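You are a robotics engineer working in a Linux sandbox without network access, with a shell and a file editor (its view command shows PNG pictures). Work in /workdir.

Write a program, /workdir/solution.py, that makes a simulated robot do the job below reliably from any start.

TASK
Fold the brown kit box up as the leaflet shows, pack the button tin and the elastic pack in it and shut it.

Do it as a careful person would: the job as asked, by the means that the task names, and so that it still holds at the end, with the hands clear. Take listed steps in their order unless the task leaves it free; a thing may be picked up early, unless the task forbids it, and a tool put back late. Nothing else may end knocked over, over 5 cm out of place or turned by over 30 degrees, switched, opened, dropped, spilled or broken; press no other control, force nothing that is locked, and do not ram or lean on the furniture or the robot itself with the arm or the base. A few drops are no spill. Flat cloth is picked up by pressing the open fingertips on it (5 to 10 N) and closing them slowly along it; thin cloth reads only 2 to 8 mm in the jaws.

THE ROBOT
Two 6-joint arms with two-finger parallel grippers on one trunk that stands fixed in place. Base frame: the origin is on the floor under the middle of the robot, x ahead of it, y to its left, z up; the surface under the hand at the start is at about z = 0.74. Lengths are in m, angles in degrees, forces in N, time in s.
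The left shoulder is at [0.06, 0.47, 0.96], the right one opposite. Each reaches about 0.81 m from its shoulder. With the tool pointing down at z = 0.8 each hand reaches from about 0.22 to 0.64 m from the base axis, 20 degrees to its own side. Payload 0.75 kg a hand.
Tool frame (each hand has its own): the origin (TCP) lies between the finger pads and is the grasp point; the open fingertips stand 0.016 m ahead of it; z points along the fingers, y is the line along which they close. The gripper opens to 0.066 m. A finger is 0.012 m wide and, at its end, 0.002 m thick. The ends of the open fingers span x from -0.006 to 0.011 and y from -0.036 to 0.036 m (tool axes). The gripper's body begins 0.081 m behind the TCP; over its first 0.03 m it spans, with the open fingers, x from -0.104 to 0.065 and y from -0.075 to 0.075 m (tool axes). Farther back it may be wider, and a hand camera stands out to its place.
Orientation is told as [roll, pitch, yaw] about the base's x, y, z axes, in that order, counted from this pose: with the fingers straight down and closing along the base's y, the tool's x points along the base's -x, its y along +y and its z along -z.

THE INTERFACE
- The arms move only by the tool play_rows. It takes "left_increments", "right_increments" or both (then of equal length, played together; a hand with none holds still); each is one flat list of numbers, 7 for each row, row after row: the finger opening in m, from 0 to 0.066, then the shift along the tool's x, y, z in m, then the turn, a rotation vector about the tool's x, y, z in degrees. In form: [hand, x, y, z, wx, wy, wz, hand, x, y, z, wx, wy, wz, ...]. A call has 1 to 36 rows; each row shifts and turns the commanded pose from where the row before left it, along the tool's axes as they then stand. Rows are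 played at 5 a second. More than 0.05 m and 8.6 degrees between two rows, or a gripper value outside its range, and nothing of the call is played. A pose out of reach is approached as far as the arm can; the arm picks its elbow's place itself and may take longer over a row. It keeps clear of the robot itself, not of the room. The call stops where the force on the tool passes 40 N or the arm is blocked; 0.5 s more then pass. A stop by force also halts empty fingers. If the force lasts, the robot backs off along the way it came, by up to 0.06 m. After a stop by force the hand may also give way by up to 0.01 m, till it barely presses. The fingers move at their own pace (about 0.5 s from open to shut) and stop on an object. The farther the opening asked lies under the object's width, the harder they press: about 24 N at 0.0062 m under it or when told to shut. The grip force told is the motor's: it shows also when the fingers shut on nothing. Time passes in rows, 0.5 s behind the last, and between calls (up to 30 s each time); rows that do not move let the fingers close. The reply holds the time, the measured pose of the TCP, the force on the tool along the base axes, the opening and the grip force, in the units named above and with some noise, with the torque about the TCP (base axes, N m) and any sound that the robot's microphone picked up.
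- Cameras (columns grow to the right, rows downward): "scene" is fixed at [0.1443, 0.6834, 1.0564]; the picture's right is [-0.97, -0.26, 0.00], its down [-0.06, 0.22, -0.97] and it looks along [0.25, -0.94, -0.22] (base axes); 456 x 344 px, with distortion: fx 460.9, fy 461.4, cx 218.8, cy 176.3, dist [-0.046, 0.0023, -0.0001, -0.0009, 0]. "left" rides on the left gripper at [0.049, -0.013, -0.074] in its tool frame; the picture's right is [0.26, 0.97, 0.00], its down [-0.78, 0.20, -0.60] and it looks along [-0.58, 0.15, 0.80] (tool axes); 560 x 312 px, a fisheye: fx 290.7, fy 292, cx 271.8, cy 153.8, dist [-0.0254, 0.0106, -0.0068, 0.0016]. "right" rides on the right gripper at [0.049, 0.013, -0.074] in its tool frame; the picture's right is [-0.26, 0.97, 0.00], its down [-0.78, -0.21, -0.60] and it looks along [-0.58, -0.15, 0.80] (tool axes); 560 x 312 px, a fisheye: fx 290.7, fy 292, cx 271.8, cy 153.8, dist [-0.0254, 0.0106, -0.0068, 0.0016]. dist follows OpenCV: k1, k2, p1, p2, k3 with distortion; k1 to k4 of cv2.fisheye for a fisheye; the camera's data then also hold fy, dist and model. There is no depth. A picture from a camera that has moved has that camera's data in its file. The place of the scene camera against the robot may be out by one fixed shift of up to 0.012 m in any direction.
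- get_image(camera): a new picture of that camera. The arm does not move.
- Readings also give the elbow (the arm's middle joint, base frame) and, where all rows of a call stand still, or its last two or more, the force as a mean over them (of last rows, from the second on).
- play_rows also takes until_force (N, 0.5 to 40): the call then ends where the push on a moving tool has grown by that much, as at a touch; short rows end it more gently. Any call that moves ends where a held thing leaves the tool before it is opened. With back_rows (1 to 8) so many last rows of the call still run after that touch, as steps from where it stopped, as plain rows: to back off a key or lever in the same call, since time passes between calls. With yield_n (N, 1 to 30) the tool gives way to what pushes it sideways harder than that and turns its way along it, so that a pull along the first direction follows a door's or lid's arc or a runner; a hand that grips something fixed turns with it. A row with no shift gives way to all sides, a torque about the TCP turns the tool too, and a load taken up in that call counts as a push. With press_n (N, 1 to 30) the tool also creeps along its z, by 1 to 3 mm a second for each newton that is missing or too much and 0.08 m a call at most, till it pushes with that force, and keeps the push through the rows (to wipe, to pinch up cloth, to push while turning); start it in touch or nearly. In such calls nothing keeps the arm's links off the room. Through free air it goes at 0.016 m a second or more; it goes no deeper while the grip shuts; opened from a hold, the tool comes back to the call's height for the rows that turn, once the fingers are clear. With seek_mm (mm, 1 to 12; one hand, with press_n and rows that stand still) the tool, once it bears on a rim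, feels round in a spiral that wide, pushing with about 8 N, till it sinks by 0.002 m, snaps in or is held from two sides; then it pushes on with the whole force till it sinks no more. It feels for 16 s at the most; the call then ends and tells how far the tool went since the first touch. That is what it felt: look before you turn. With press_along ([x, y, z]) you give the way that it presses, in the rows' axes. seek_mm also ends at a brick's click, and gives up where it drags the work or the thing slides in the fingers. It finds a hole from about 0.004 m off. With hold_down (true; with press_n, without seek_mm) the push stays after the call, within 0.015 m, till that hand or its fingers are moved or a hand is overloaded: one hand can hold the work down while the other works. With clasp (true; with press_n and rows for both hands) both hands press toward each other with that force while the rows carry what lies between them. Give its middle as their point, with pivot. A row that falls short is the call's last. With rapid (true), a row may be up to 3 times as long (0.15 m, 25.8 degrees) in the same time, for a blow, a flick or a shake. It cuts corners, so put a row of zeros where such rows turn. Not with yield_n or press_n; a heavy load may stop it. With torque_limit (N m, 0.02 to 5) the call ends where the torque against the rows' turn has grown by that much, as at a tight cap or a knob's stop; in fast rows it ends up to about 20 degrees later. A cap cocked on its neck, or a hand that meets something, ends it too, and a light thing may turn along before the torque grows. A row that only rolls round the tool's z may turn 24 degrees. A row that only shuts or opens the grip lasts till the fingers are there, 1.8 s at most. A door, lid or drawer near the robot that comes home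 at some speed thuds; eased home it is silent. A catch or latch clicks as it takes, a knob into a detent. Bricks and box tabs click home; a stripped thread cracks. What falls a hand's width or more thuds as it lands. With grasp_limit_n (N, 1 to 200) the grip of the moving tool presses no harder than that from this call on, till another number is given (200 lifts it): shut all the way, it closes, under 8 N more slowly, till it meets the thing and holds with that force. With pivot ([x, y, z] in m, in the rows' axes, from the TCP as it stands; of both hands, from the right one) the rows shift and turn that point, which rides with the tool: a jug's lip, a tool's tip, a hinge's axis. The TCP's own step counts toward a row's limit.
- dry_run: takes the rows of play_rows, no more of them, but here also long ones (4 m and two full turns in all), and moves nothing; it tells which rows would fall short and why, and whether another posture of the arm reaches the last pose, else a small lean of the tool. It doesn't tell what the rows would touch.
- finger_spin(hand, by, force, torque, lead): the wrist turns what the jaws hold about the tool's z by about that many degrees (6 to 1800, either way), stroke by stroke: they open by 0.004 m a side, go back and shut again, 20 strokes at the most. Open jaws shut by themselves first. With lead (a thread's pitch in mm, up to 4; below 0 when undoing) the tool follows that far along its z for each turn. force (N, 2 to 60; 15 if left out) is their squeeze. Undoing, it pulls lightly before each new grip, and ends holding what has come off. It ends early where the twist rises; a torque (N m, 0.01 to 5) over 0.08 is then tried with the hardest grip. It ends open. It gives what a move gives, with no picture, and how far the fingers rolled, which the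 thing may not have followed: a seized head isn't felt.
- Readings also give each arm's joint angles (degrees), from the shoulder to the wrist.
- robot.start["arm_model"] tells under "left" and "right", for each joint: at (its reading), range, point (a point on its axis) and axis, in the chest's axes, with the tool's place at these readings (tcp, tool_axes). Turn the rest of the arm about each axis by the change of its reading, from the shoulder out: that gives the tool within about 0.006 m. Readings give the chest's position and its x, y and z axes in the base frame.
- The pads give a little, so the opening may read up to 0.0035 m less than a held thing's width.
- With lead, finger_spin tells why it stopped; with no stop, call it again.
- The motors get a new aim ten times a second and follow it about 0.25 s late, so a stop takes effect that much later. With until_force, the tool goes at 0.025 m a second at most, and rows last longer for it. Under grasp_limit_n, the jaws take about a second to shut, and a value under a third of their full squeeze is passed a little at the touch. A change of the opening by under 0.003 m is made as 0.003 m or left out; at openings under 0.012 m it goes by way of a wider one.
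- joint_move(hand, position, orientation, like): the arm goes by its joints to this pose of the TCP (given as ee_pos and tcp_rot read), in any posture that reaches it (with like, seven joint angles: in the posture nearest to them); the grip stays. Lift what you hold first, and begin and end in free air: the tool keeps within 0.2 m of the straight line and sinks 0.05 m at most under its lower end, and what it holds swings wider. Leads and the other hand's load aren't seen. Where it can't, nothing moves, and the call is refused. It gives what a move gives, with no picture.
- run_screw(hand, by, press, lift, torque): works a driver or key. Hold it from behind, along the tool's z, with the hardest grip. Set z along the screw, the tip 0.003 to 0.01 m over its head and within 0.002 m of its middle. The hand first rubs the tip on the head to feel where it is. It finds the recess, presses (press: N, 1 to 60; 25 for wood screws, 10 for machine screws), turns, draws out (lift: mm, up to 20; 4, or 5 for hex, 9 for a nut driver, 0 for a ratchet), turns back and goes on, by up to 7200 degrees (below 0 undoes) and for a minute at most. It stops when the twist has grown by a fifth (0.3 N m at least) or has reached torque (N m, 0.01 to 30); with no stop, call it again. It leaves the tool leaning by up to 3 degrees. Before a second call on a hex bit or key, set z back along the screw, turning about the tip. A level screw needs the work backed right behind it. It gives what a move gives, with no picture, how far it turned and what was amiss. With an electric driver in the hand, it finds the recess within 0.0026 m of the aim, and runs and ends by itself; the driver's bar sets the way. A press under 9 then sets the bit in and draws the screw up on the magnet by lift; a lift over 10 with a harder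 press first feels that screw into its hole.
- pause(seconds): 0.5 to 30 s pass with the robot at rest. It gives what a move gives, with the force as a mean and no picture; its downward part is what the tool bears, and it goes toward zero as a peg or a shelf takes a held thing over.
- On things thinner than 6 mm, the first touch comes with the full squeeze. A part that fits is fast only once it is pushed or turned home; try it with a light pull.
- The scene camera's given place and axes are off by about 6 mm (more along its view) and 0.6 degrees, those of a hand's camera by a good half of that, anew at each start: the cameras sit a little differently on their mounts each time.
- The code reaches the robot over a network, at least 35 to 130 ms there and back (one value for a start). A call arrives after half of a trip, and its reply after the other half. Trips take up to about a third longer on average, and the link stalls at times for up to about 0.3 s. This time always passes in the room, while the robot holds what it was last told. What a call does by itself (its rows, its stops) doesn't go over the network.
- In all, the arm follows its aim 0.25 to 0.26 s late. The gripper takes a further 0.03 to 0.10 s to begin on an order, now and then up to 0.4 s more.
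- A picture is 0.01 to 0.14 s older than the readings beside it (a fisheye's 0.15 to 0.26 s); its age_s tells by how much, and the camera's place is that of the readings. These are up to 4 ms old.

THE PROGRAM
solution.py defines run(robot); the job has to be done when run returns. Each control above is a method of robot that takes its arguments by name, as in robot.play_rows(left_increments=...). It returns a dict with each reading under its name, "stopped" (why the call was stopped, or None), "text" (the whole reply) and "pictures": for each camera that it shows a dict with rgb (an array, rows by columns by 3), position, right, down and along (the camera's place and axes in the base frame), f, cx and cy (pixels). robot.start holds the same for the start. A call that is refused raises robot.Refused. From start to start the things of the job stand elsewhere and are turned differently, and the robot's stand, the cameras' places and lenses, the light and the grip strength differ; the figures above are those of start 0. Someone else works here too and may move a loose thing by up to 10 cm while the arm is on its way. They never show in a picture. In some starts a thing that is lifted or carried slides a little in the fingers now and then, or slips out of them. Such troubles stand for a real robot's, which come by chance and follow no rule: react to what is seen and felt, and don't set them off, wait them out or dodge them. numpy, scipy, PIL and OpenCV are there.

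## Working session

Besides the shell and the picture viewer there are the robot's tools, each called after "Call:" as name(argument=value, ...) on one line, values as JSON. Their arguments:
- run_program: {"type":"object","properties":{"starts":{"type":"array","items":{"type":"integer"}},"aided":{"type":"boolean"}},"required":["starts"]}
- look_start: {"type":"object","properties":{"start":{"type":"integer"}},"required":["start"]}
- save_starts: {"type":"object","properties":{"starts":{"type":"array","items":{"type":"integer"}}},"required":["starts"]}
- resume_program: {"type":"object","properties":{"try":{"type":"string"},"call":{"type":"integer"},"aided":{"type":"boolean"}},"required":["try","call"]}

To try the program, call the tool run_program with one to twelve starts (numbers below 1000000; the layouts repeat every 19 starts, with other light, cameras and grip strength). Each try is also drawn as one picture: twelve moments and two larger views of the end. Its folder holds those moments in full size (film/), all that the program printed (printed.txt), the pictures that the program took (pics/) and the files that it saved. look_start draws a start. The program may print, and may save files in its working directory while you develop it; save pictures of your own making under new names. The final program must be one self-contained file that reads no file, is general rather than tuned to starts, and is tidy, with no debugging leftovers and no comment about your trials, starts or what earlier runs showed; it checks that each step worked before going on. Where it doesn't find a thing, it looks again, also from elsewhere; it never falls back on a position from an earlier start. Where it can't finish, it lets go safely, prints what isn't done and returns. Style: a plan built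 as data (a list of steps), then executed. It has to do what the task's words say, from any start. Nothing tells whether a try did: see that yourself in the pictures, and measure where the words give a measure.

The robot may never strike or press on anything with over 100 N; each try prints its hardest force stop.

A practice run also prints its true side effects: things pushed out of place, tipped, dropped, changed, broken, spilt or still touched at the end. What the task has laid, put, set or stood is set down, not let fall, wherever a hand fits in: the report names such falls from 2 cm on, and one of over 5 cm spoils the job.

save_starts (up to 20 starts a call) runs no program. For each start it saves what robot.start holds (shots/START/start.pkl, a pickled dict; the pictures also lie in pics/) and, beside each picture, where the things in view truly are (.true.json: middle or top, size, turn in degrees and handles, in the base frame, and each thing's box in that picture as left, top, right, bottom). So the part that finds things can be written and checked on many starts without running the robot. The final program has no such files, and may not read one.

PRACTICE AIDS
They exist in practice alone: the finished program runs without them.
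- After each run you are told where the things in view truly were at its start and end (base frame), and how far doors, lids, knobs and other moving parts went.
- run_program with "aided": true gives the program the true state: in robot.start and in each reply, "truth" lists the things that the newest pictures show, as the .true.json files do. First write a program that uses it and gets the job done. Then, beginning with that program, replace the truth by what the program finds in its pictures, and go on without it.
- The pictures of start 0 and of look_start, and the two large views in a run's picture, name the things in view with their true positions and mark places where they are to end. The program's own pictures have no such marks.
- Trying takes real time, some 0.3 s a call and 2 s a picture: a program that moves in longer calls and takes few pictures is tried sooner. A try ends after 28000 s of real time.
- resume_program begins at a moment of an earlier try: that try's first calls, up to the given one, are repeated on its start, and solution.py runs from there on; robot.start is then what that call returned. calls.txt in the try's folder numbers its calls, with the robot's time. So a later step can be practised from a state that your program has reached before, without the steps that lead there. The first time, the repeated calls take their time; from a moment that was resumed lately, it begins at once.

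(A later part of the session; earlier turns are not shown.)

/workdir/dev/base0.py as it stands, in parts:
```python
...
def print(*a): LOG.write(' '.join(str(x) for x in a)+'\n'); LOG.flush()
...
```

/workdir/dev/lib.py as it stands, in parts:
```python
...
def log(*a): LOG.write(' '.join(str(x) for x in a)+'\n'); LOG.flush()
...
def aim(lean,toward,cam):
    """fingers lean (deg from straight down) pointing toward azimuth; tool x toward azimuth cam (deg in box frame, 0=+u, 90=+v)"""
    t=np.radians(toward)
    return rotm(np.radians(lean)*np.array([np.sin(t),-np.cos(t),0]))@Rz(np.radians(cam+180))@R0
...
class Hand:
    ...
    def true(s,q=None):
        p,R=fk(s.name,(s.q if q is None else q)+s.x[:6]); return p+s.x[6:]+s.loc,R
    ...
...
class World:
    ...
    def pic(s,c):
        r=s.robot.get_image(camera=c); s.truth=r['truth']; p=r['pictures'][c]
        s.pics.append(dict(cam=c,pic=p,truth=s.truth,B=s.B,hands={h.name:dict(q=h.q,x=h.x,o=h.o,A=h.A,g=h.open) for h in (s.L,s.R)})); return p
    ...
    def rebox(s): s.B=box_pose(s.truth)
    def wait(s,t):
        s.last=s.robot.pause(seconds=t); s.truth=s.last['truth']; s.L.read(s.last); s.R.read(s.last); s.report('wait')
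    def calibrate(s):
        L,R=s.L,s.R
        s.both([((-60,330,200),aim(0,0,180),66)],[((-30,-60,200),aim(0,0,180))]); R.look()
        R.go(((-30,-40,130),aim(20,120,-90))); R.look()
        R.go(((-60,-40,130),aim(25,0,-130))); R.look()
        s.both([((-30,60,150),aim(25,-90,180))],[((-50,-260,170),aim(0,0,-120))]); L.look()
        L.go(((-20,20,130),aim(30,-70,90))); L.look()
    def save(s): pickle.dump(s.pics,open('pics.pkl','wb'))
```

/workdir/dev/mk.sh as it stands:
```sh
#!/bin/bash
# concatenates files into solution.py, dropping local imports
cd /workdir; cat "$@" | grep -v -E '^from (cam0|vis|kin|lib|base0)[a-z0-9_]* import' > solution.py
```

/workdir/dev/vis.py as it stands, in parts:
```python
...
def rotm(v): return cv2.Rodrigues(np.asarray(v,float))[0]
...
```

```bash
cd /workdir; ls; ls dev runs
```

```text
dev
pics
runs
shots
solution.py
start0
v
dev:
base0.py
cal_out.pkl
cam0.py
e1.py
e_cal.py
e_lag.py
kin.py
last.sh
lib.py
mk.sh
mont.py
t_cal.py
t_err.py
t_fing.py
t_templ.py
vis.py
x.sh

runs:
002_start18
003_start3
004_start3
005_start1
005_start12
005_start25
006_start1
007_start12
008_start3
009_start3
010_start3
```

```bash
cd /workdir; cat dev/lib.py; cat dev/e1.py; cat dev/x.sh dev/last.sh
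```

```text
import numpy as np, cv2, pickle, json
from cam0 import *
from vis import *
from kin import *
np.set_printoptions(precision=1, suppress=True, linewidth=200)
LOG=open('log.txt','w')
def log(*a): LOG.write(' '.join(str(x) for x in a)+'\n'); LOG.flush()
def rvec(R): return cv2.Rodrigues(R)[0].ravel()
TIP=np.array([0.0023,0,0.016])
KP=np.array([150,265,227,60,37,10.])
BAND=np.radians([.28,.6,.52,.35,.25,.4])
def aim(lean,toward,cam):
    """fingers lean (deg from straight down) pointing toward azimuth; tool x toward azimuth cam (deg in box frame, 0=+u, 90=+v)"""
    t=np.radians(toward)
    return rotm(np.radians(lean)*np.array([np.sin(t),-np.cos(t),0]))@Rz(np.radians(cam+180))@R0
def at(p,R,g,side):
    """middle tip position that puts the finger on tool side `side` (+-1) at p"""
    return np.array(p,float)-R[:,1]*side*g/2
class Hand:
    def __init__(s,W,name):
        s.W,s.name,s.robot=W,name,W.robot; st=s.robot.start
        s.q=qread(name,st[name+'_joint angles']); s.read(st)
        s.p,s.R=fk(name,s.q); s.g=st[name+'_opening']; s.qd=s.q.copy(); s.comp=np.zeros(6); s.F=np.zeros(3)
        s.x=np.zeros(9); s.P=np.diag(np.r_[np.radians([.7,.7,.7,2.5,2,1.5]),.004,.004,.002]**2); s.loc=np.zeros(3)
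    def mount(s,c):
        p,R=fk(s.name,s.q); sg=-1 if s.name=='left' else 1
        s.o0=R.T@(c['position']-p); s.A0=axes(c)@R; u,_,vt=np.linalg.svd(s.A0); s.A0=u@vt
        s.o,s.A,n=fit_fingers(c,s.o0,s.A0,s.g)
    def read(s,r):
        n=s.name; s.q=ik(n,np.array(r[n+'_ee_pos']),rpy(*r[n+'_tcp_rot']),qread(n,r[n+'_joint angles'])); s.f=np.array(r[n+'_ft_force']); s.open=r[n+'_opening']
    def true(s,q=None):
        p,R=fk(s.name,(s.q if q is None else q)+s.x[:6]); return p+s.x[6:]+s.loc,R
    def tip(s,q=None):
        p,R=s.true(q); Rb,tb=s.W.B; return Rb.T@(p+R@TIP-tb)*1000,Rb.T@R
    def plan(s,way,speed=150,turn=35,ff=1,push=None):
        """way: list of (tip mm, R or None, opening mm or None) in box frame"""
        Rb,tb=s.W.B; t0,Ra=s.tip(s.qd); rows=[]; g=s.g
        def emit(g):
            p,R,ax,pt=fk(s.name,s.qd,True); p,R=fk(s.name,s.qd+s.comp*ff+np.cross(ax,p+R@TIP-pt)@(Rb@s.F)/KP)
            n=max(1,int(np.ceil(max(np.linalg.norm(p-s.p)/0.048,np.degrees(np.linalg.norm(rvec(s.R.T@R)))/8.4))))
            rv=rvec(s.R.T@R)/n; d=(p-s.p)/n
            for i in range(n): rows.append([g,*(s.R.T@d),*np.degrees(rv)]); s.R=s.R@rotm(rv)
            s.p,s.R=p,R
        for w in way:
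            t1=np.array(w[0],float); R1=Ra if len(w)<2 or w[1] is None else w[1]
            if len(w)>2 and w[2] is not None: g=w[2]/1000
            rv=rvec(Ra.T@R1); n=max(1,int(np.ceil(max(np.linalg.norm(t1-t0)/speed,np.degrees(np.linalg.norm(rv))/turn)*5-0.01)))
            for k in range(1,n+1):
                R=Rb@Ra@rotm(rv*k/n); p=Rb@(t0+(t1-t0)*k/n)/1000+tb-R@TIP
                q=ik(s.name,p-s.x[6:]-s.loc,R,s.qd+s.x[:6])-s.x[:6]
                if (q<LIM[:,0]).any() or (q>LIM[:,1]).any() or q[2]<0.25: log('LIMIT',s.name,np.degrees(q))
                s.comp=np.clip(s.comp+6*(q-s.qd),-BAND,BAND); s.qd=q; emit(g)
            t0,Ra=t1,R1
        s.g=g
        if push is not None:
            F0=s.F
            for k in (1,2,3): s.F=F0+(np.array(push)-F0)*k/3; emit(g)
        emit(g); s.comp=s.comp*0.3; emit(g)
        return rows
    def go(s,*way,tag='',speed=150,turn=35,ff=1,push=None,**kw):
        r=s.W.play({s.name:s.plan(way,speed,turn,ff,push)},**kw); s.W.report(tag,s); return r
    def look(s,fit=True):
        c=s.W.pic(s.name)
        if not fit: return
        Rb,tb=s.W.B; p,R=s.true(); At=s.A@R.T; eye=p+R@s.o; dbg={}
        Rc,tc,n,m=fit_flat(c,At@Rb,At@(tb-eye),radii=(30,18,10,5,3,3),dbg=dbg)
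        eye=Rb@(-Rc.T@tc)+tb; Rt=(Rc@Rb.T).T@s.A; pt=eye-Rt@s.o
        s.loc[:]=0; p,R,ax,pts=fk(s.name,s.q+s.x[:6],True)
        J=np.r_[np.c_[np.cross(ax,p-pts).T,np.eye(3)],np.c_[ax.T,np.zeros((3,3))]]
        y=np.r_[pt-p-s.x[6:],rvec(Rt@R.T)]; N=np.diag(np.r_[[.0012]*3,[.005]*3]**2)
        if n>40:
            K=s.P@J.T@np.linalg.inv(J@s.P@J.T+N); s.x=s.x+K@y; s.P=s.P-K@J@s.P
        log('look',s.name,n,round(m,2),'innov',y[:3]*1000,np.degrees(y[3:]),'x',np.degrees(s.x[:6]),s.x[6:]*1000)
NAMES={'left side':'sL','right side':'sR','left front ear':'feL','right front ear':'feR','left back ear':'beL','right back ear':'beR','front wall':'F','wall top':'T','inner wall':'I','back wall':'B','lid':'Lid','left lid wing':'wL','right lid wing':'wR','lid flap':'Fl'}
class World:
    def __init__(s,robot):
        s.robot=robot; s.truth=robot.start['truth']; s.B=box_pose(s.truth); s.ang={}
        s.L,s.R=Hand(s,'left'),Hand(s,'right'); s.pics=[]
        for h in (s.L,s.R):
            if h.name in robot.start['pictures']: h.mount(robot.start['pictures'][h.name])
    def play(s,rows,**kw):
        n=max(map(len,rows.values()))
        for r in rows.values(): r+=[[r[-1][0]]+[0]*6]*(n-len(r))
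        for i in range(0,n,36):
            r=s.robot.play_rows(**{h+'_increments':[float(x) for row in v[i:i+36] for x in row] for h,v in rows.items()},**kw)
            s.L.read(r); s.R.read(r); s.last=r; s.truth=r['truth']
            if r['stopped']:
                log('STOP',r['stopped'])
                for h in (s.L,s.R):
                    if h.name in rows: h.p,h.R=fk(h.name,h.q); h.qd=h.q.copy(); h.comp[:]=0
                break
        return r
    def both(s,l,r,tag='',**kw):
        s.play({'left':s.L.plan(l,**kw),'right':s.R.plan(r,**kw)}); s.report(tag,s.L,s.R)
    def pic(s,c):
        r=s.robot.get_image(camera=c); s.truth=r['truth']; p=r['pictures'][c]
        s.pics.append(dict(cam=c,pic=p,truth=s.truth,B=s.B,hands={h.name:dict(q=h.q,x=h.x,o=h.o,A=h.A,g=h.open) for h in (s.L,s.R)})); return p
    def state(s):
        new={NAMES[t['name'][14:]]:t['now'] for t in s.truth if 'now' in t}; s.ang.update(new)
        b=[t for t in s.truth if t['name']=='brown kit box']
        if b:
            Rb,tb=box_pose(s.truth); d=s.B[0].T@(tb-s.B[1])*1000
            bs='box %.0f %.0f z%.0f y%.0f t%.0f'%(d[0],d[1],b[0]['centre'][2]*1000-741,np.degrees(rvec(s.B[0].T@Rb)[2]),b[0].get('tilt',0))
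        else: bs=''
        return bs+' '+' '.join('%s=%.0f'%(k,v) for k,v in sorted(new.items()) if abs(v)>0.5)
    def report(s,tag,*hs):
        if not tag: s.state(); return
        ex=[l for l in s.last['text'].split('\n') if 'sound' in l or 'heard' in l]
        log(tag.ljust(6),' '.join('%s%s e%s f%s'%(h.name[0],h.tip()[0].round(0).astype(int),(h.tip()[0]-h.tip(h.qd)[0]).round(0).astype(int),h.f.round(0).astype(int)) for h in hs),s.state(),*ex)
    def rebox(s): s.B=box_pose(s.truth)
    def wait(s,t):
        s.last=s.robot.pause(seconds=t); s.truth=s.last['truth']; s.L.read(s.last); s.R.read(s.last); s.report('wait')
    def calibrate(s):
        L,R=s.L,s.R
        s.both([((-60,330,200),aim(0,0,180),66)],[((-30,-60,200),aim(0,0,180))]); R.look()
        R.go(((-30,-40,130),aim(20,120,-90))); R.look()
        R.go(((-60,-40,130),aim(25,0,-130))); R.look()
        s.both([((-30,60,150),aim(25,-90,180))],[((-50,-260,170),aim(0,0,-120))]); L.look()
        L.go(((-20,20,130),aim(30,-70,90))); L.look()
    def save(s): pickle.dump(s.pics,open('pics.pkl','wb'))
def run(robot):
    W=World(robot); L,R=W.L,W.R; W.calibrate()
    L.go(((0,70,20),aim(35,-70,180),0)); L.go(((0,70,3),),speed=20,tag='touch',push=(0,0,-14))
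    W.rebox()
    for lean,pre,sp in [(10,4,25),(10,8,60),(25,4,25),(25,8,25),(40,4,25),(40,8,25),(40,8,60)]:
        log('--',lean,pre,sp); W.rebox()
        A=aim(lean,0,-90); sd=-np.sign(A[0,1]); f=lambda p:at(p,A,66,sd)
        R.go((f((-156,-60,30)),A,66)); 
        R.go((f((-156,-60,6)),),(f((-154,-60,-2)),),speed=20,tag='down')
        way=[(f((-145.5+pre,-60,-2)),)]
        R.go(*way,speed=20,tag='in')
        way=[(f((-96.5-(49-pre)*np.cos(t),-60,(49-pre)*np.sin(t))),) for t in np.radians([10,20,30])]
        R.go(*way,speed=sp,tag='lift')
        R.go((f((-160,-60,20)),),speed=60,tag='back')
        B=aim(10,0,-90); g=lambda p:at(p,B,66,sd)
        R.go((g((-160,-60,45)),B),(g((-135,-60,45)),)); R.go((g((-137,-60,-1)),),(g((-137,-60,30)),),speed=60,tag='flat')
    W.save()
dev/mk.sh dev/cam0.py dev/vis.py dev/kin.py dev/lib.py "$@"
#!/bin/bash
cd /workdir; D=$(ls -d runs/* | tail -1); echo $D; cat $D/printed.txt | tail -5; cat $D/log.txt | tail -n +${1:-1}
```

```bash
cd /workdir; cat dev/vis.py; cat dev/kin.py; cat dev/cam0.py
```

```text
import numpy as np, cv2
from scipy.spatial.transform import Rotation as Rot
from cam0 import *
TABLE=0.74; HALF=1.5
def rotm(v): return cv2.Rodrigues(np.asarray(v,float))[0]
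def mirror(poly): return [(-u,v) for u,v in poly][::-1]
def sym(half): return half+mirror(half)
SIDE=[(96.5,-83.2),(145.5,-83.2),(145.5,83.2),(96.5,83.2)]
FEAR=[(100,83.2),(143.6,83.2),(143.6,122),(133.5,141.6),(100,141.6)]
BEAR=[(100,-83.2),(100,-139.2),(133,-139.2),(143.4,-120),(143.4,-83.2)]
WING=[(92,-141),(92,-290.7),(131.7,-277),(131.7,-186),(122,-166),(108.3,-149)]
# name: parent, point on hinge, axis, outline
PANELS={'base':(None,None,None,sym([(96.5,-86.6),(96.5,86.6)])),
 'front':('base',(0,86.6),(1,0),sym([(95,86.6),(95,135.7)])),
 'top':('front',(0,135.7),(1,0),sym([(93,135.7),(93,142.5)])),
 'inner':('top',(0,142.5),(1,0),sym([(92,142.5),(92,187.5),(72,187.5),(70,190.7),(40,190.7),(38,187.5)])),
 'back':('base',(0,-86.6),(-1,0),sym([(95,-135.4),(95,-86.6)])),
 'lid':('back',(0,-135.4),(-1,0),sym([(92,-298.1),(92,-135.4)])),
 'flap':('lid',(0,-298.1),(-1,0),sym([(76,-338),(88,-298.1)]))}
for s,t in ((1,'L'),(-1,'R')):
    m=(lambda p:p) if s>0 else mirror
    PANELS['side'+t]=('base',(96.5*s,0),(0,-s),m(SIDE))
    PANELS['fear'+t]=('side'+t,(0,83.2),(1,0),m(FEAR))
    PANELS['bear'+t]=('side'+t,(0,-83.2),(-1,0),m(BEAR))
    PANELS['wing'+t]=('lid',(92*s,0),(0,-s),m(WING))
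OUT=sym([(75.5,-338.4),(87,-299),(92,-298.1),(93,-290.5),(131.7,-277),(131.7,-186),(122,-166),(108.3,-149),(94,-141.5),(100,-139.2),(133,-139.2),(143.4,-120),(143.4,-83.2),(145.5,-83),(145.5,83),(143.6,83.2),(143.6,122),(133.5,141.6),(100,141.6),(94,142.5),(91.3,187.7),(72,187.7),(68,190.7),(39,190.7),(35,187.7)])
def samples(poly,step=5,minlen=9):
    P=[];N=[]
    for a,b in zip(poly,poly[1:]+poly[:1]):
        a=np.array(a,float);b=np.array(b,float);L=np.linalg.norm(b-a)
        if L<minlen: continue
        n=max(1,int(L/step)); t=(np.arange(n)+.5)/n
        P+=list(a+t[:,None]*(b-a)); N+=[np.array([b[1]-a[1],a[0]-b[0]])/L]*n
    return np.array(P),np.array(N)
def grab(im,uv):
    uv=uv.astype(np.float32); return cv2.remap(im,uv[...,0],uv[...,1],cv2.INTER_LINEAR,borderMode=cv2.BORDER_REPLICATE)
def fit_flat(c,Rcb,tcb,radii=(25,14,8,5,3,3),prior=(0.02,0.05),dbg=None,poly=None):
    """Rcb,tcb: box->camera. refine 6 dof"""
    rgb=cv2.GaussianBlur(c['rgb'].astype(np.float32),(0,0),0.7); H,W=rgb.shape[:2]
    P,N=samples(poly or OUT); P=np.c_[P,np.zeros(len(P))]/1000; N=np.c_[N,np.zeros(len(N))]; T=np.cross([0,0,1],N)
    x=np.zeros(6)
    def pose(x): d=rotm(x[3:]); return d@Rcb, d@tcb+x[:3]
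    def pr(x,X): R,t=pose(x); return proj_cam(c,X@R.T+t)
    g=np.mgrid[-90:90:10,-290:180:10].reshape(2,-1).T/1000; uv=pr(x,np.c_[g,np.zeros(len(g))])
    ok=(uv[:,0]>0)&(uv[:,0]<W)&(uv[:,1]>0)&(uv[:,1]<H)
    col=grab(rgb,uv[ok][None])[0]; col=col[(col[:,0]>60)&(col[:,0]>1.2*col[:,2])]
    al=np.median(col[:,2]/col[:,0]); lev=np.median(col[:,0])
    G=rgb[...,2]-al*rgb[...,0]; dark=cv2.dilate((rgb.max(2)<0.42*lev).astype(np.uint8),np.ones((1,1)))
    dark=cv2.dilate(cv2.morphologyEx(dark,cv2.MORPH_OPEN,np.ones((4,4))),np.ones((5,5))).astype(np.float32)
    for r in radii:
        R,t=pose(x); eye=-R.T@t
        X=P.copy(); X[:,2]=np.where(((eye-P)*N).sum(1)>0,0,0.003)
        uv=pr(x,X); tt=pr(x,X+0.001*T)-uv; tt/=np.linalg.norm(tt,axis=1,keepdims=True); n=np.c_[tt[:,1],-tt[:,0]]
        n*=np.sign(((pr(x,X+0.001*N)-uv)*n).sum(1))[:,None]
        o=np.arange(-r-1,r+1.01,0.5); S=uv[:,None]+o[None,:,None]*n[:,None]
        prof=(grab(G,S)+grab(G,S+tt[:,None])+grab(G,S-tt[:,None]))/3; bad=(grab(dark,S)>0)|(S[...,0]<2)|(S[...,0]>W-3)|(S[...,1]<2)|(S[...,1]>H-3)
        d=(prof[:,2:]-prof[:,:-2]); d[bad[:,1:-1]]=0; oo=o[1:-1]
        k=np.argmax(d*np.exp(-0.5*(oo/r)**2),1).clip(1,len(oo)-2); i=np.arange(len(k))
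        a,b,e=d[i,k-1],d[i,k],d[i,k+1]; off=oo[k]+0.25*np.clip((a-e)/np.minimum(a-2*b+e,-1e-6),-1,1)
        ok=(b>0.025*lev)&(a>0)&(e>0)&~bad[:,len(o)//2]
        tgt=uv+off[:,None]*n
        for it in range(3):
            u0=pr(x,X); res=((u0-tgt)*n).sum(1)[ok]
            J=np.stack([((pr(x+1e-5*e_,X)-u0)*n).sum(1)[ok]/1e-5 for e_ in np.eye(6)],1)
            w=1/(1+(res/max(0.5,r/5))**2); W0=np.repeat(1/np.array(prior)**2,3)*max(1,r*r/9)
            x=x-np.linalg.solve(J.T@(J*w[:,None])+np.diag(W0),J.T@(w*res)+W0*x)
    if dbg is not None: dbg.update(uv=pr(x,X),ok=ok,res=res,X=X,dark=dark,al=al,lev=lev,N=N,scale=((pr(x,X+0.001*N)-pr(x,X))*n).sum(1),cov=np.linalg.inv(J.T@(J*w[:,None])+np.diag(W0)))
    return pose(x)+(int((np.abs(res)<1).sum()),np.median(np.abs(res)))
def box_pose(things):
    d={x['name']:x for x in things}; b=d['brown kit box']
    return rotm([0,0,np.radians(b['yaw']+180)]), np.array(b['centre'][:2]+[TABLE])

FING=[[(-2.6,0,16),(7.1,0,16)],[(-23.5,6.5,-42),(-2.6,0,16)],[(7.1,1.5,16),(14,13,-14)]]
def fit_fingers(c,o,A,g,FING=FING,dbg=None):
    """o,A nominal camera place and axes in tool frame -> refined"""
    X=[];T=[];ID=[]
    for s in (-1,1):
        for j,(a,b) in enumerate(FING):
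            a=np.array(a)*[1,s,1]/1000+[0,s*g/2,0]; b=np.array(b)*[1,s,1]/1000+[0,s*g/2,0]
            t=np.linspace(.25,.75,8) if j==0 else np.linspace(.06,.94,20)
            X+=list(a+t[:,None]*(b-a)); T+=[(b-a)/np.linalg.norm(b-a)*s]*len(t); ID+=[(s,j,tt) for tt in t]
    X=np.array(X);T=np.array(T)
    G=cv2.GaussianBlur(c['rgb'][...,0].astype(np.float32),(0,0),0.7); H,W=G.shape
    x=np.zeros(6)
    def pr(x,X): return proj_cam(c,(X-o-x[:3])@(rotm(x[3:])@A).T)
    for r in (22,12,6,3,2):
        uv=pr(x,X); tt=pr(x,X+0.001*T)-uv; tt/=np.linalg.norm(tt,axis=1,keepdims=True); n=np.c_[tt[:,1],-tt[:,0]]
        of=np.arange(-r-1,r+1.01,0.5); S=uv[:,None]+of[None,:,None]*n[:,None]
        prof=(grab(G,S)+grab(G,S+tt[:,None])+grab(G,S-tt[:,None]))/3
        d=prof[:,2:]-prof[:,:-2]; oo=of[1:-1]
        k=np.argmax(d/(prof[:,1:-1]+10)**(r>4)*np.exp(-0.5*(oo/r)**2),1).clip(1,len(oo)-2); i=np.arange(len(k))
        a,b,e=d[i,k-1],d[i,k],d[i,k+1]; off=oo[k]+0.25*np.clip((a-e)/np.minimum(a-2*b+e,-1e-6),-1,1)
        ok=(b>6)&(uv[:,1]<H-4); tgt=uv+off[:,None]*n
        for it in range(3):
            u0=pr(x,X); res=((u0-tgt)*n).sum(1)[ok]
            J=np.stack([((pr(x+1e-5*e_,X)-u0)*n).sum(1)[ok]/1e-5 for e_ in np.eye(6)],1)
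            w=1/(1+(res/max(0.5,r/5))**2); W0=np.repeat(1/np.array([0.003,0.003])**2,3)
            x=x-np.linalg.solve(J.T@(J*w[:,None])+np.diag(W0),J.T@(w*res)+W0*x)
    if dbg is not None: dbg.update(uv=pr(x,X),res=res,ok=ok,ID=np.array(ID),x=x)
    return o+x[:3],rotm(x[3:])@A,int((np.abs(res)<0.7).sum())
import numpy as np, cv2
from scipy.spatial.transform import Rotation as Rot
R0 = np.diag([-1., 1., -1.])
def Rz(a): c,s=np.cos(a),np.sin(a); return np.array([[c,-s,0],[s,c,0],[0,0,1.]])
def Ry(a): c,s=np.cos(a),np.sin(a); return np.array([[c,0,s],[0,1.,0],[-s,0,c]])
def rpy(r, p, y): return Rot.from_euler('xyz', [r, p, y], degrees=True).as_matrix() @ R0
UP,FORE,HAND,BEND=0.3059,0.3000,0.1997,np.radians(11.22)
SH={'left':np.array([0.06,0.47,0.96]),'right':np.array([0.06,-0.47,0.96])}
LIM=np.radians([[-175,175],[-104,70],[2,178],[-175,175],[-105,126],[-175,175]])
def qread(h,a):
    a=np.radians(a); s=-1 if h=='left' else 1
    return np.array([s*a[0],a[1],a[3],s*a[4],a[5],s*a[6]])
def fk(h,q,full=False):
    A=Rz(q[0]); e=SH[h]+UP*(A@Ry(q[1]+BEND))[:,2]; F=A@Ry(q[1]+q[2]); w=e+FORE*F[:,2]
    G=F@Rz(q[3]); R=G@Ry(q[4])@Rz(q[5]); p=w+HAND*R[:,2]
    if full:
        ax=np.array([[0,0,1.],A[:,1],A[:,1],F[:,2],G[:,1],R[:,2]]); pt=np.array([SH[h],SH[h],e,w,w,w])
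        return p,R,ax,pt
    return p,R
def ik(h,p,R,near):
    d=p-HAND*R[:,2]-SH[h]; D=np.linalg.norm(d); az=np.arctan2(d[1],d[0])
    el=np.arccos(np.clip((D*D-UP**2-FORE**2)/(2*UP*FORE),-1,1))
    up=np.arctan2(np.hypot(d[0],d[1]),d[2])-np.arctan2(FORE*np.sin(el),UP+FORE*np.cos(el))
    M=(Rz(az)@Ry(up+el)).T@R
    b=np.arccos(np.clip(M[2,2],-1,1)); a=np.arctan2(M[1,2],M[0,2]); c=np.arctan2(M[2,1],-M[2,0])
    wrap=lambda x,n:(x-n+np.pi)%(2*np.pi)-np.pi+n
    sols=[np.array([az,up-BEND,el+BEND,wrap(a+k,near[3]),s*b,wrap(c+k,near[5])]) for k,s in((0,1),(np.pi,-1))]
    return min(sols,key=lambda q:np.abs(q-near).sum())
import numpy as np, cv2
def axes(c): return np.array([c['right'],c['down'],c['along']],float)
def proj_cam(c,Q):
    k=c['dist']
    if c['model']=='fisheye':
        r=np.hypot(Q[...,0],Q[...,1])+1e-12; th=np.arctan2(r,Q[...,2]); t2=th*th
        s=th*(1+t2*(k[0]+t2*(k[1]+t2*(k[2]+t2*k[3]))))/r
        x,y=Q[...,0]*s,Q[...,1]*s
    else:
        a,b=Q[...,0]/Q[...,2],Q[...,1]/Q[...,2]; r2=a*a+b*b; d=1+r2*(k[0]+r2*(k[1]+r2*k[4]))
        x=a*d+2*k[2]*a*b+k[3]*(r2+2*a*a); y=b*d+k[2]*(r2+2*b*b)+2*k[3]*a*b
    return np.stack([c['f']*x+c['cx'],c['fy']*y+c['cy']],-1)
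def proj(c,P): return proj_cam(c,(np.asarray(P)-c['position'])@axes(c).T)
def rays_cam(c,uv):
    uv=np.asarray(uv,float); K=np.array([[c['f'],0,c['cx']],[0,c['fy'],c['cy']],[0,0,1.]])
    f=cv2.fisheye.undistortPoints if c['model']=='fisheye' else cv2.undistortPoints
    n=f(uv.reshape(-1,1,2),K,np.array(c['dist'],float)).reshape(-1,2)
    d=np.c_[n,np.ones(len(n))]; return d/np.linalg.norm(d,axis=1,keepdims=True)
def on_plane(c,uv,z):
    d=rays_cam(c,uv)@axes(c); return c['position']+d*((z-c['position'][2])/d[:,2])[:,None]
def rect(c,o,yaw,ur,vr,res,z=0.743):
    u=np.arange(ur[0],ur[1],res); v=np.arange(vr[0],vr[1],res); V,U=np.meshgrid(v,u)
    a=np.radians(yaw); P=np.stack([o[0]+U*np.cos(a)-V*np.sin(a),o[1]+U*np.sin(a)+V*np.cos(a),np.full_like(U,z)],-1)
    uv=proj(c,P).astype(np.float32)
    return cv2.remap(c['rgb'],uv[...,0],uv[...,1],cv2.INTER_CUBIC)
```

View /workdir/start0/pics/000_scene.png

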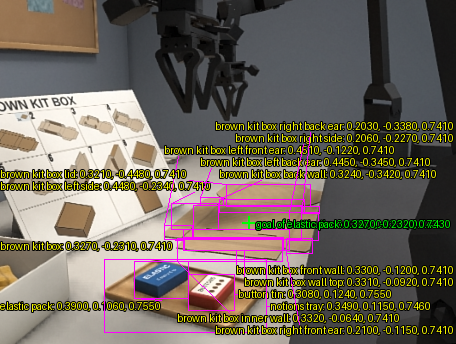

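```bash
cd /workdir; ls shots/3 runs/010_start3 runs/010_start3/*/ | head -70; python3 -c "
import json,glob
f=sorted(glob.glob('shots/3/*.true.json')+glob.glob('shots/3/*/*.true.json'))
print(f)
d=json.load(open(f[0]))
for t in (d if isinstance(d,list) else d.get('things',d)): print(t)
"; cat runs/010_start3/log.txt | tail -45
```

```text
runs/010_start3:
calls.txt
film
film.png
log.txt
pics
pics.pkl
printed.txt
solution.py

runs/010_start3/film/:
00_0s.png
01_13s.png
02_26s.png
03_32s.png
04_44s.png
05_57s.png
06_70s.png
07_82s.png
08_95s.png
09_102s.png
10_115s.png
11_125s.png

runs/010_start3/pics/:
000_left.json
000_left.png
000_right.json
000_right.png
000_scene.json
000_scene.png
002_right.json
002_right.png
005_right.json
005_right.png
007_right.json
007_right.png
010_left.json
010_left.png
012_left.json
012_left.png

shots/3:
pics
start.pkl
['shots/3/pics/000_left.true.json', 'shots/3/pics/000_right.true.json', 'shots/3/pics/000_scene.true.json']
{'name': 'brown kit box', 'centre': [0.449, -0.103, 0.741], 'size': [0.193, 0.173, 0.003], 'yaw': -180.0, 'tilt': 0, 'foot_top_z': [0.74, 0.743], 'box': [15, -38, 141, 103]}
{'name': 'button tin', 'centre': [0.456, 0.234, 0.755], 'size': [0.066, 0.044, 0.02], 'yaw': 40.0, 'tilt': 0, 'foot_top_z': [0.745, 0.765], 'box': [263, 87, 307, 138]}
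{'name': 'brown kit box inside', 'top': [0.449, -0.104, 0.743], 'size': [0.166, 0.136], 'yaw': -180.0}
{'name': 'elastic pack', 'centre': [0.407, 0.302, 0.755], 'size': [0.07, 0.046, 0.02], 'yaw': 31.0, 'tilt': 0, 'foot_top_z': [0.745, 0.765], 'box': [322, 69, 362, 126]}
{'name': 'brown kit box right side', 'centre': [0.328, -0.103, 0.741], 'moves': 'turns', 'axis': [0.0, 1.0, 0.0], 'pivot': [0.352, -0.103, 0.741], 'now': 0.0, 'shut_open': [90.0, 0.0], 'box': [19, -72, 147, 33]}
{'name': 'brown kit box right front ear', 'centre': [0.328, 0.01, 0.741], 'handles': [[0.332, 0.032, 0.741]], 'moves': 'turns', 'axis': [1.0, 0.0, 0.0], 'pivot': [0.327, -0.02, 0.741], 'now': -0.0, 'shut_open': [90.0, 0.0], 'box': [122, -40, 177, 12]}
{'name': 'notions tray', 'centre': [0.432, 0.268, 0.746], 'size': [0.13, 0.2, 0.012], 'yaw': 36.0, 'tilt': 0, 'foot_top_z': [0.74, 0.752], 'box': [232, 40, 385, 155]}
{'name': 'brown kit box inner wall', 'centre': [0.449, 0.064, 0.741], 'handles': [[0.449, 0.08, 0.741]], 'moves': 'turns', 'axis': [1.0, 0.0, 0.0], 'pivot': [0.449, 0.04, 0.741], 'now': -0.0, 'shut_open': [90.0, 0.0], 'box': [153, 6, 202, 133]}
{'name': 'brown kit box wall top', 'centre': [0.449, 0.036, 0.741], 'moves': 'turns', 'axis': [1.0, 0.0, 0.0], 'pivot': [0.449, 0.033, 0.741], 'now': -0.0, 'shut_open': [90.0, 0.0], 'box': [151, 8, 167, 76]}
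{'name': 'brown kit box right back ear', 'centre': [0.328, -0.214, 0.741], 'handles': [[0.332, -0.235, 0.741]], 'moves': 'turns', 'axis': [-1.0, 0.0, 0.0], 'pivot': [0.327, -0.186, 0.741], 'now': 0.0, 'shut_open': [90.0, 0.0], 'box': [4, -47, 52, 8]}
{'name': 'brown kit box front wall', 'centre': [0.449, 0.009, 0.741], 'moves': 'turns', 'axis': [1.0, 0.0, 0.0], 'pivot': [0.449, -0.016, 0.741], 'now': -0.0, 'shut_open': [90.0, 0.0], 'box': [117, -5, 165, 82]}
{'name': 'brown kit box back wall', 'centre': [0.449, -0.214, 0.741], 'moves': 'turns', 'axis': [-1.0, 0.0, 0.0], 'pivot': [0.449, -0.189, 0.741], 'now': -0.0, 'shut_open': [90.0, 0.0], 'box': [-6, -27, 67, 108]}
{'name': 'brown kit box right lid wing', 'centre': [0.338, -0.323, 0.741], 'handles': [[0.324, -0.335, 0.741]], 'moves': 'turns', 'axis': [0.0, 1.0, 0.0], 'pivot': [0.357, -0.32, 0.741], 'now': 0.0, 'shut_open': [90.0, 0.0], 'box': [-31, -54, 35, 23]}
{'name': 'brown kit box left front ear', 'centre': [0.57, 0.01, 0.741], 'handles': [[0.56, 0.033, 0.741]], 'moves': 'turns', 'axis': [1.0, 0.0, 0.0], 'pivot': [0.571, -0.019, 0.741], 'now': -0.0, 'shut_open': [90.0, 0.0]}
{'name': 'brown kit box left side', 'centre': [0.57, -0.103, 0.741], 'moves': 'turns', 'axis': [0.0, -1.0, 0.0], 'pivot': [0.545, -0.103, 0.741], 'now': 0.0, 'shut_open': [90.0, 0.0]}
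look left 117 0.09 innov [-3.  -6.1 -2.6] [ 0.8 -0.5  2.3] x [-0.6  0.1  0.1  1.7 -0.8 -3. ] [-2.8 -3.7  0.1]
look left 145 0.15 innov [1.7 2.4 0.7] [-0.2 -0.7  0.4] x [-0.5  0.1  0.1  1.8 -1.1 -3. ] [-4.3 -3.3 -0. ]
touch  l[ 2 69  3] e[ 2 -1  0] f[ 4 -5 12] box 0 -1 z0 y0 t0 
-- 10 4 25
down   r[-122  -56    5] e[0 4 2] f[-1  0  2] box 0 1 z0 y0 t0 
in     r[-112  -59    4] e[-3  1  0] f[-3 -4  0] box 0 1 z0 y0 t0 
lift   r[-106  -60   27] e[-3  0 -1] f[-2  0 -3] box 0 1 z0 y0 t0 
back   r[-129  -59   25] e[-2  1  0] f[ 1  1 -2] box 0 1 z0 y0 t0 
flat   r[-108  -59   36] e[-3  1  0] f[-1 -1 -2] box 0 1 z0 y0 t0 
-- 10 8 60
down   r[-121  -57    5] e[1 3 2] f[0 1 0] box 0 0 z0 y0 t0 
in     r[-111  -59    3] e[-6  1  0] f[-8 -7  2] box 0 0 z0 y0 t0 
lift   r[-103  -59   26] e[-3  1  0] f[-1 -1 -2] box 0 0 z0 y0 t0 sR=1
back   r[-129  -58   26] e[-1  2  1] f[ 4  5 -1] box 0 0 z0 y0 t0 sR=1
flat   r[-106  -58   35] e[-2  2 -1] f[ 3  4 -2] box 0 0 z0 y0 t0 sR=1
-- 25 4 25
down   r[-124  -58   14] e[0 2 2] f[-1 -2  1] box 0 0 z0 y0 t0 sR=1
in     r[-114  -58   12] e[-3  2  0] f[-3 -3  0] box 0 0 z0 y0 t0 
lift   r[-105  -60   37] e[0 0 0] f[ 2  2 -2] box 0 0 z0 y0 t0 sR=1
back   r[-130  -60   35] e[0 0 1] f[ 3  5 -3] box 0 0 z0 y0 t0 sR=1
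flat   r[-108  -57   35] e[-4  3 -1] f[-1  0 -2] box 0 0 z0 y0 t0 sR=1
-- 25 8 25
down   r[-124  -58   13] e[0 2 1] f[ 0 -1  2] box 0 0 z0 y0 t0 sR=1
in     r[-114  -57   12] e[-6  3  0] f[-5 -1  4] box 0 0 z0 y0 t0 
lift   r[-103  -59   36] e[-1  1  1] f[ 0 -1 -1] box 0 0 z0 y0 t0 
back   r[-130  -59   34] e[0 1 0] f[ 2  3 -3] box 0 0 z0 y0 t0 
flat   r[-106  -56   35] e[-1  4 -1] f[ 5  6 -4] box 0 0 z0 y0 t0 
-- 40 4 25
down   r[-130  -58   21] e[-1  2  1] f[-2 -1  1] box 0 0 z0 y0 t0 
in     r[-119  -56   20] e[-3  4  1] f[-2 -2  0] box 0 0 z0 y0 t0 
lift   r[-109  -58   46] e[1 2 2] f[ 1  4 -3] box 0 0 z0 y0 t0 
back   r[-132  -59   43] e[2 1 2] f[ 1  2 -2] box 0 0 z0 y0 t0 
flat   r[-105  -58   36] e[0 2 0] f[ 0  0 -3] box 0 0 z0 y0 t0 
-- 40 8 25
down   r[-127  -57   21] e[2 3 2] f[0 1 1] box 0 1 z0 y0 t0 
in     r[-118  -52   20] e[-5  8  0] f[-6 -2  1] box 1 1 z0 y1 t0 
lift   r[-106  -57   43] e[1 3 1] f[ 0  3 -3] box 1 1 z0 y1 t0 
back   r[-132  -59   43] e[3 1 1] f[ 1  2 -3] box 1 1 z0 y1 t0 
flat   r[-101  -58   37] e[3 2 1] f[ 2  1 -4] box 1 1 z0 y1 t0 
-- 40 8 60
down   r[-124  -58   22] e[4 2 3] f[-2 -2  2] box 0 0 z0 y0 t0 
in     r[-117  -52   20] e[-5  8  0] f[-6 -1 -1] box 1 -0 z0 y1 t0 
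lift   r[-104  -58   43] e[3 2 2] f[ 0  0 -3] box 1 -0 z0 y1 t0 
back   r[-132  -58   43] e[2 2 2] f[ 1  6 -3] box 1 -0 z0 y1 t0 
flat   r[-104  -58   36] e[1 2 0] f[ 2  3 -3] box 1 -0 z0 y1 t0 
```

```bash
cd /workdir; cat > dev/e2.py <<'EOF'
def about(p,R,piv,axis,deg):
    M=rotm(np.array(axis,float)*np.radians(deg)); piv=np.array(piv,float)
    return piv+M@(np.array(p,float)-piv),M@R
def run(robot):
    W=World(robot); L,R=W.L,W.R; W.calibrate()
    L.go(((0,70,20),aim(35,-70,180),0)); L.go(((0,70,3),),speed=20,tag='touch',push=(0,0,-14))
    W.rebox(); A=aim(0,0,-90)
    R.go(((-121.7,-100,40),A,47)); R.go(((-121.7,-100,8),),speed=40,tag='over'); W.pic('right')
    R.go(((-121.7,-100,-2),),speed=20,tag='down'); W.pic('right'); W.pic('scene')
    R.go(((-121.7,-100,-2),A,0),tag='pinch',grasp_limit_n=12); W.wait(0.5); log('open',R.open,W.last['right_gripper_force'])
    p0=(-121.7,-100,0)
    for a in (5,10,20,30,45):
        R.go(about(p0,A,(-96.5,0,1.5),(0,1,0),a),tag='a%d'%a,turn=15); log('open',R.open)
    W.pic('right'); W.pic('scene')
    p,Rr=about(p0,A,(-96.5,0,1.5),(0,1,0),45)
    R.go((p,Rr,52),tag='rel'); R.go((p-Rr[:,2]*30,),tag='away'); W.wait(3);W.pic('scene')
    W.save()
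EOF
dev/x.sh dev/e2.py
```

```text
(no output)
```

Call:
run_program(starts=[3], aided=true)

```text
start 3: the program ran to its end; ended at 49 s after 31 calls; force stops 0; side effects: kit box is still touched; picture: runs/011_start3/film.png
truly, at the start (base frame, m): brown kit box middle [0.449, -0.103, 0.741], turned -180.0 degrees; button tin middle [0.456, 0.234, 0.755], turned 40.0 degrees; brown kit box inside top [0.449, -0.104, 0.743], turned -180.0 degrees; elastic pack middle [0.407, 0.302, 0.755], turned 31.0 degrees; brown kit box right side middle [0.328, -0.103, 0.741], turned to 0.0 degrees (shut 90.0, open 0.0); brown kit box right front ear middle [0.328, 0.01, 0.741], turned to -0.0 degrees (shut 90.0, open 0.0); notions tray middle [0.432, 0.268, 0.746], turned 36.0 degrees; brown kit box inner wall middle [0.449, 0.064, 0.741], turned to -0.0 degrees (shut 90.0, open 0.0); brown kit box wall top middle [0.449, 0.036, 0.741], turned to -0.0 degrees (shut 90.0, open 0.0); brown kit box right back ear middle [0.328, -0.214, 0.741], turned to 0.0 degrees (shut 90.0, open 0.0); brown kit box front wall middle [0.449, 0.009, 0.741], turned to -0.0 degrees (shut 90.0, open 0.0); brown kit box back wall middle [0.449, -0.214, 0.741], turned to -0.0 degrees (shut 90.0, open 0.0); brown kit box right lid wing middle [0.338, -0.323, 0.741], turned to 0.0 degrees (shut 90.0, open 0.0); brown kit box left front ear middle [0.57, 0.01, 0.741], turned to -0.0 degrees (shut 90.0, open 0.0); brown kit box left side middle [0.57, -0.103, 0.741], turned to 0.0 degrees (shut 90.0, open 0.0)
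truly, at the end (base frame, m): brown kit box middle [0.449, -0.103, 0.741], turned 180.0 degrees; button tin middle [0.456, 0.234, 0.755], turned 40.0 degrees; brown kit box inside top [0.449, -0.105, 0.743], turned 180.0 degrees; elastic pack middle [0.407, 0.302, 0.755], turned 31.0 degrees; brown kit box front wall middle [0.449, 0.008, 0.741], turned to 0.0 degrees (shut 90.0, open 0.0); brown kit box wall top middle [0.449, 0.036, 0.741], turned to -0.0 degrees (shut 90.0, open 0.0); brown kit box right back ear middle [0.328, -0.214, 0.742], turned to 0.0 degrees (shut 90.0, open 0.0); brown kit box inner wall middle [0.449, 0.063, 0.742], turned to -0.0 degrees (shut 90.0, open 0.0); brown kit box back wall middle [0.449, -0.215, 0.741], turned to 0.0 degrees (shut 90.0, open 0.0); brown kit box right side middle [0.328, -0.103, 0.741], turned to 0.0 degrees (shut 90.0, open 0.0); brown kit box left front ear middle [0.57, 0.009, 0.741], turned to 0.0 degrees (shut 90.0, open 0.0); brown kit box right front ear middle [0.328, 0.009, 0.742], turned to 0.0 degrees (shut 90.0, open 0.0); brown kit box right lid wing middle [0.338, -0.324, 0.742], turned to 0.0 degrees (shut 90.0, open 0.0); brown kit box left side middle [0.57, -0.103, 0.741], turned to 0.0 degrees (shut 90.0, open 0.0); brown kit box lid middle [0.449, -0.321, 0.741], turned to -0.0 degrees (shut 90.0, open 0.0); brown kit box left back ear middle [0.57, -0.214, 0.742], turned to 0.0 degrees (shut 90.0, open 0.0)
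truly, parts that move: brown kit box right side turns from 90 (shut) to 0 (open) degrees: 0 at the start, 0 to 0 on the way, 0 at the end; brown kit box right front ear turns from 90 (shut) to 0 (open) degrees: -0 at the start, -0 to -0 on the way, 0 at the end; brown kit box inner wall turns from 90 (shut) to 0 (open) degrees: -0 at the start, -0 to -0 on the way, -0 at the end; brown kit box wall top turns from 90 (shut) to 0 (open) degrees: -0 at the start, -0 to -0 on the way, -0 at the end; brown kit box right back ear turns from 90 (shut) to 0 (open) degrees: 0 at the start, 0 to 0 on the way, 0 at the end; brown kit box front wall turns from 90 (shut) to 0 (open) degrees: -0 at the start, -0 to -0 on the way, 0 at the end; brown kit box back wall turns from 90 (shut) to 0 (open) degrees: -0 at the start, -0 to -0 on the way, 0 at the end; brown kit box right lid wing turns from 90 (shut) to 0 (open) degrees: 0 at the start, 0 to 0 on the way, 0 at the end
```

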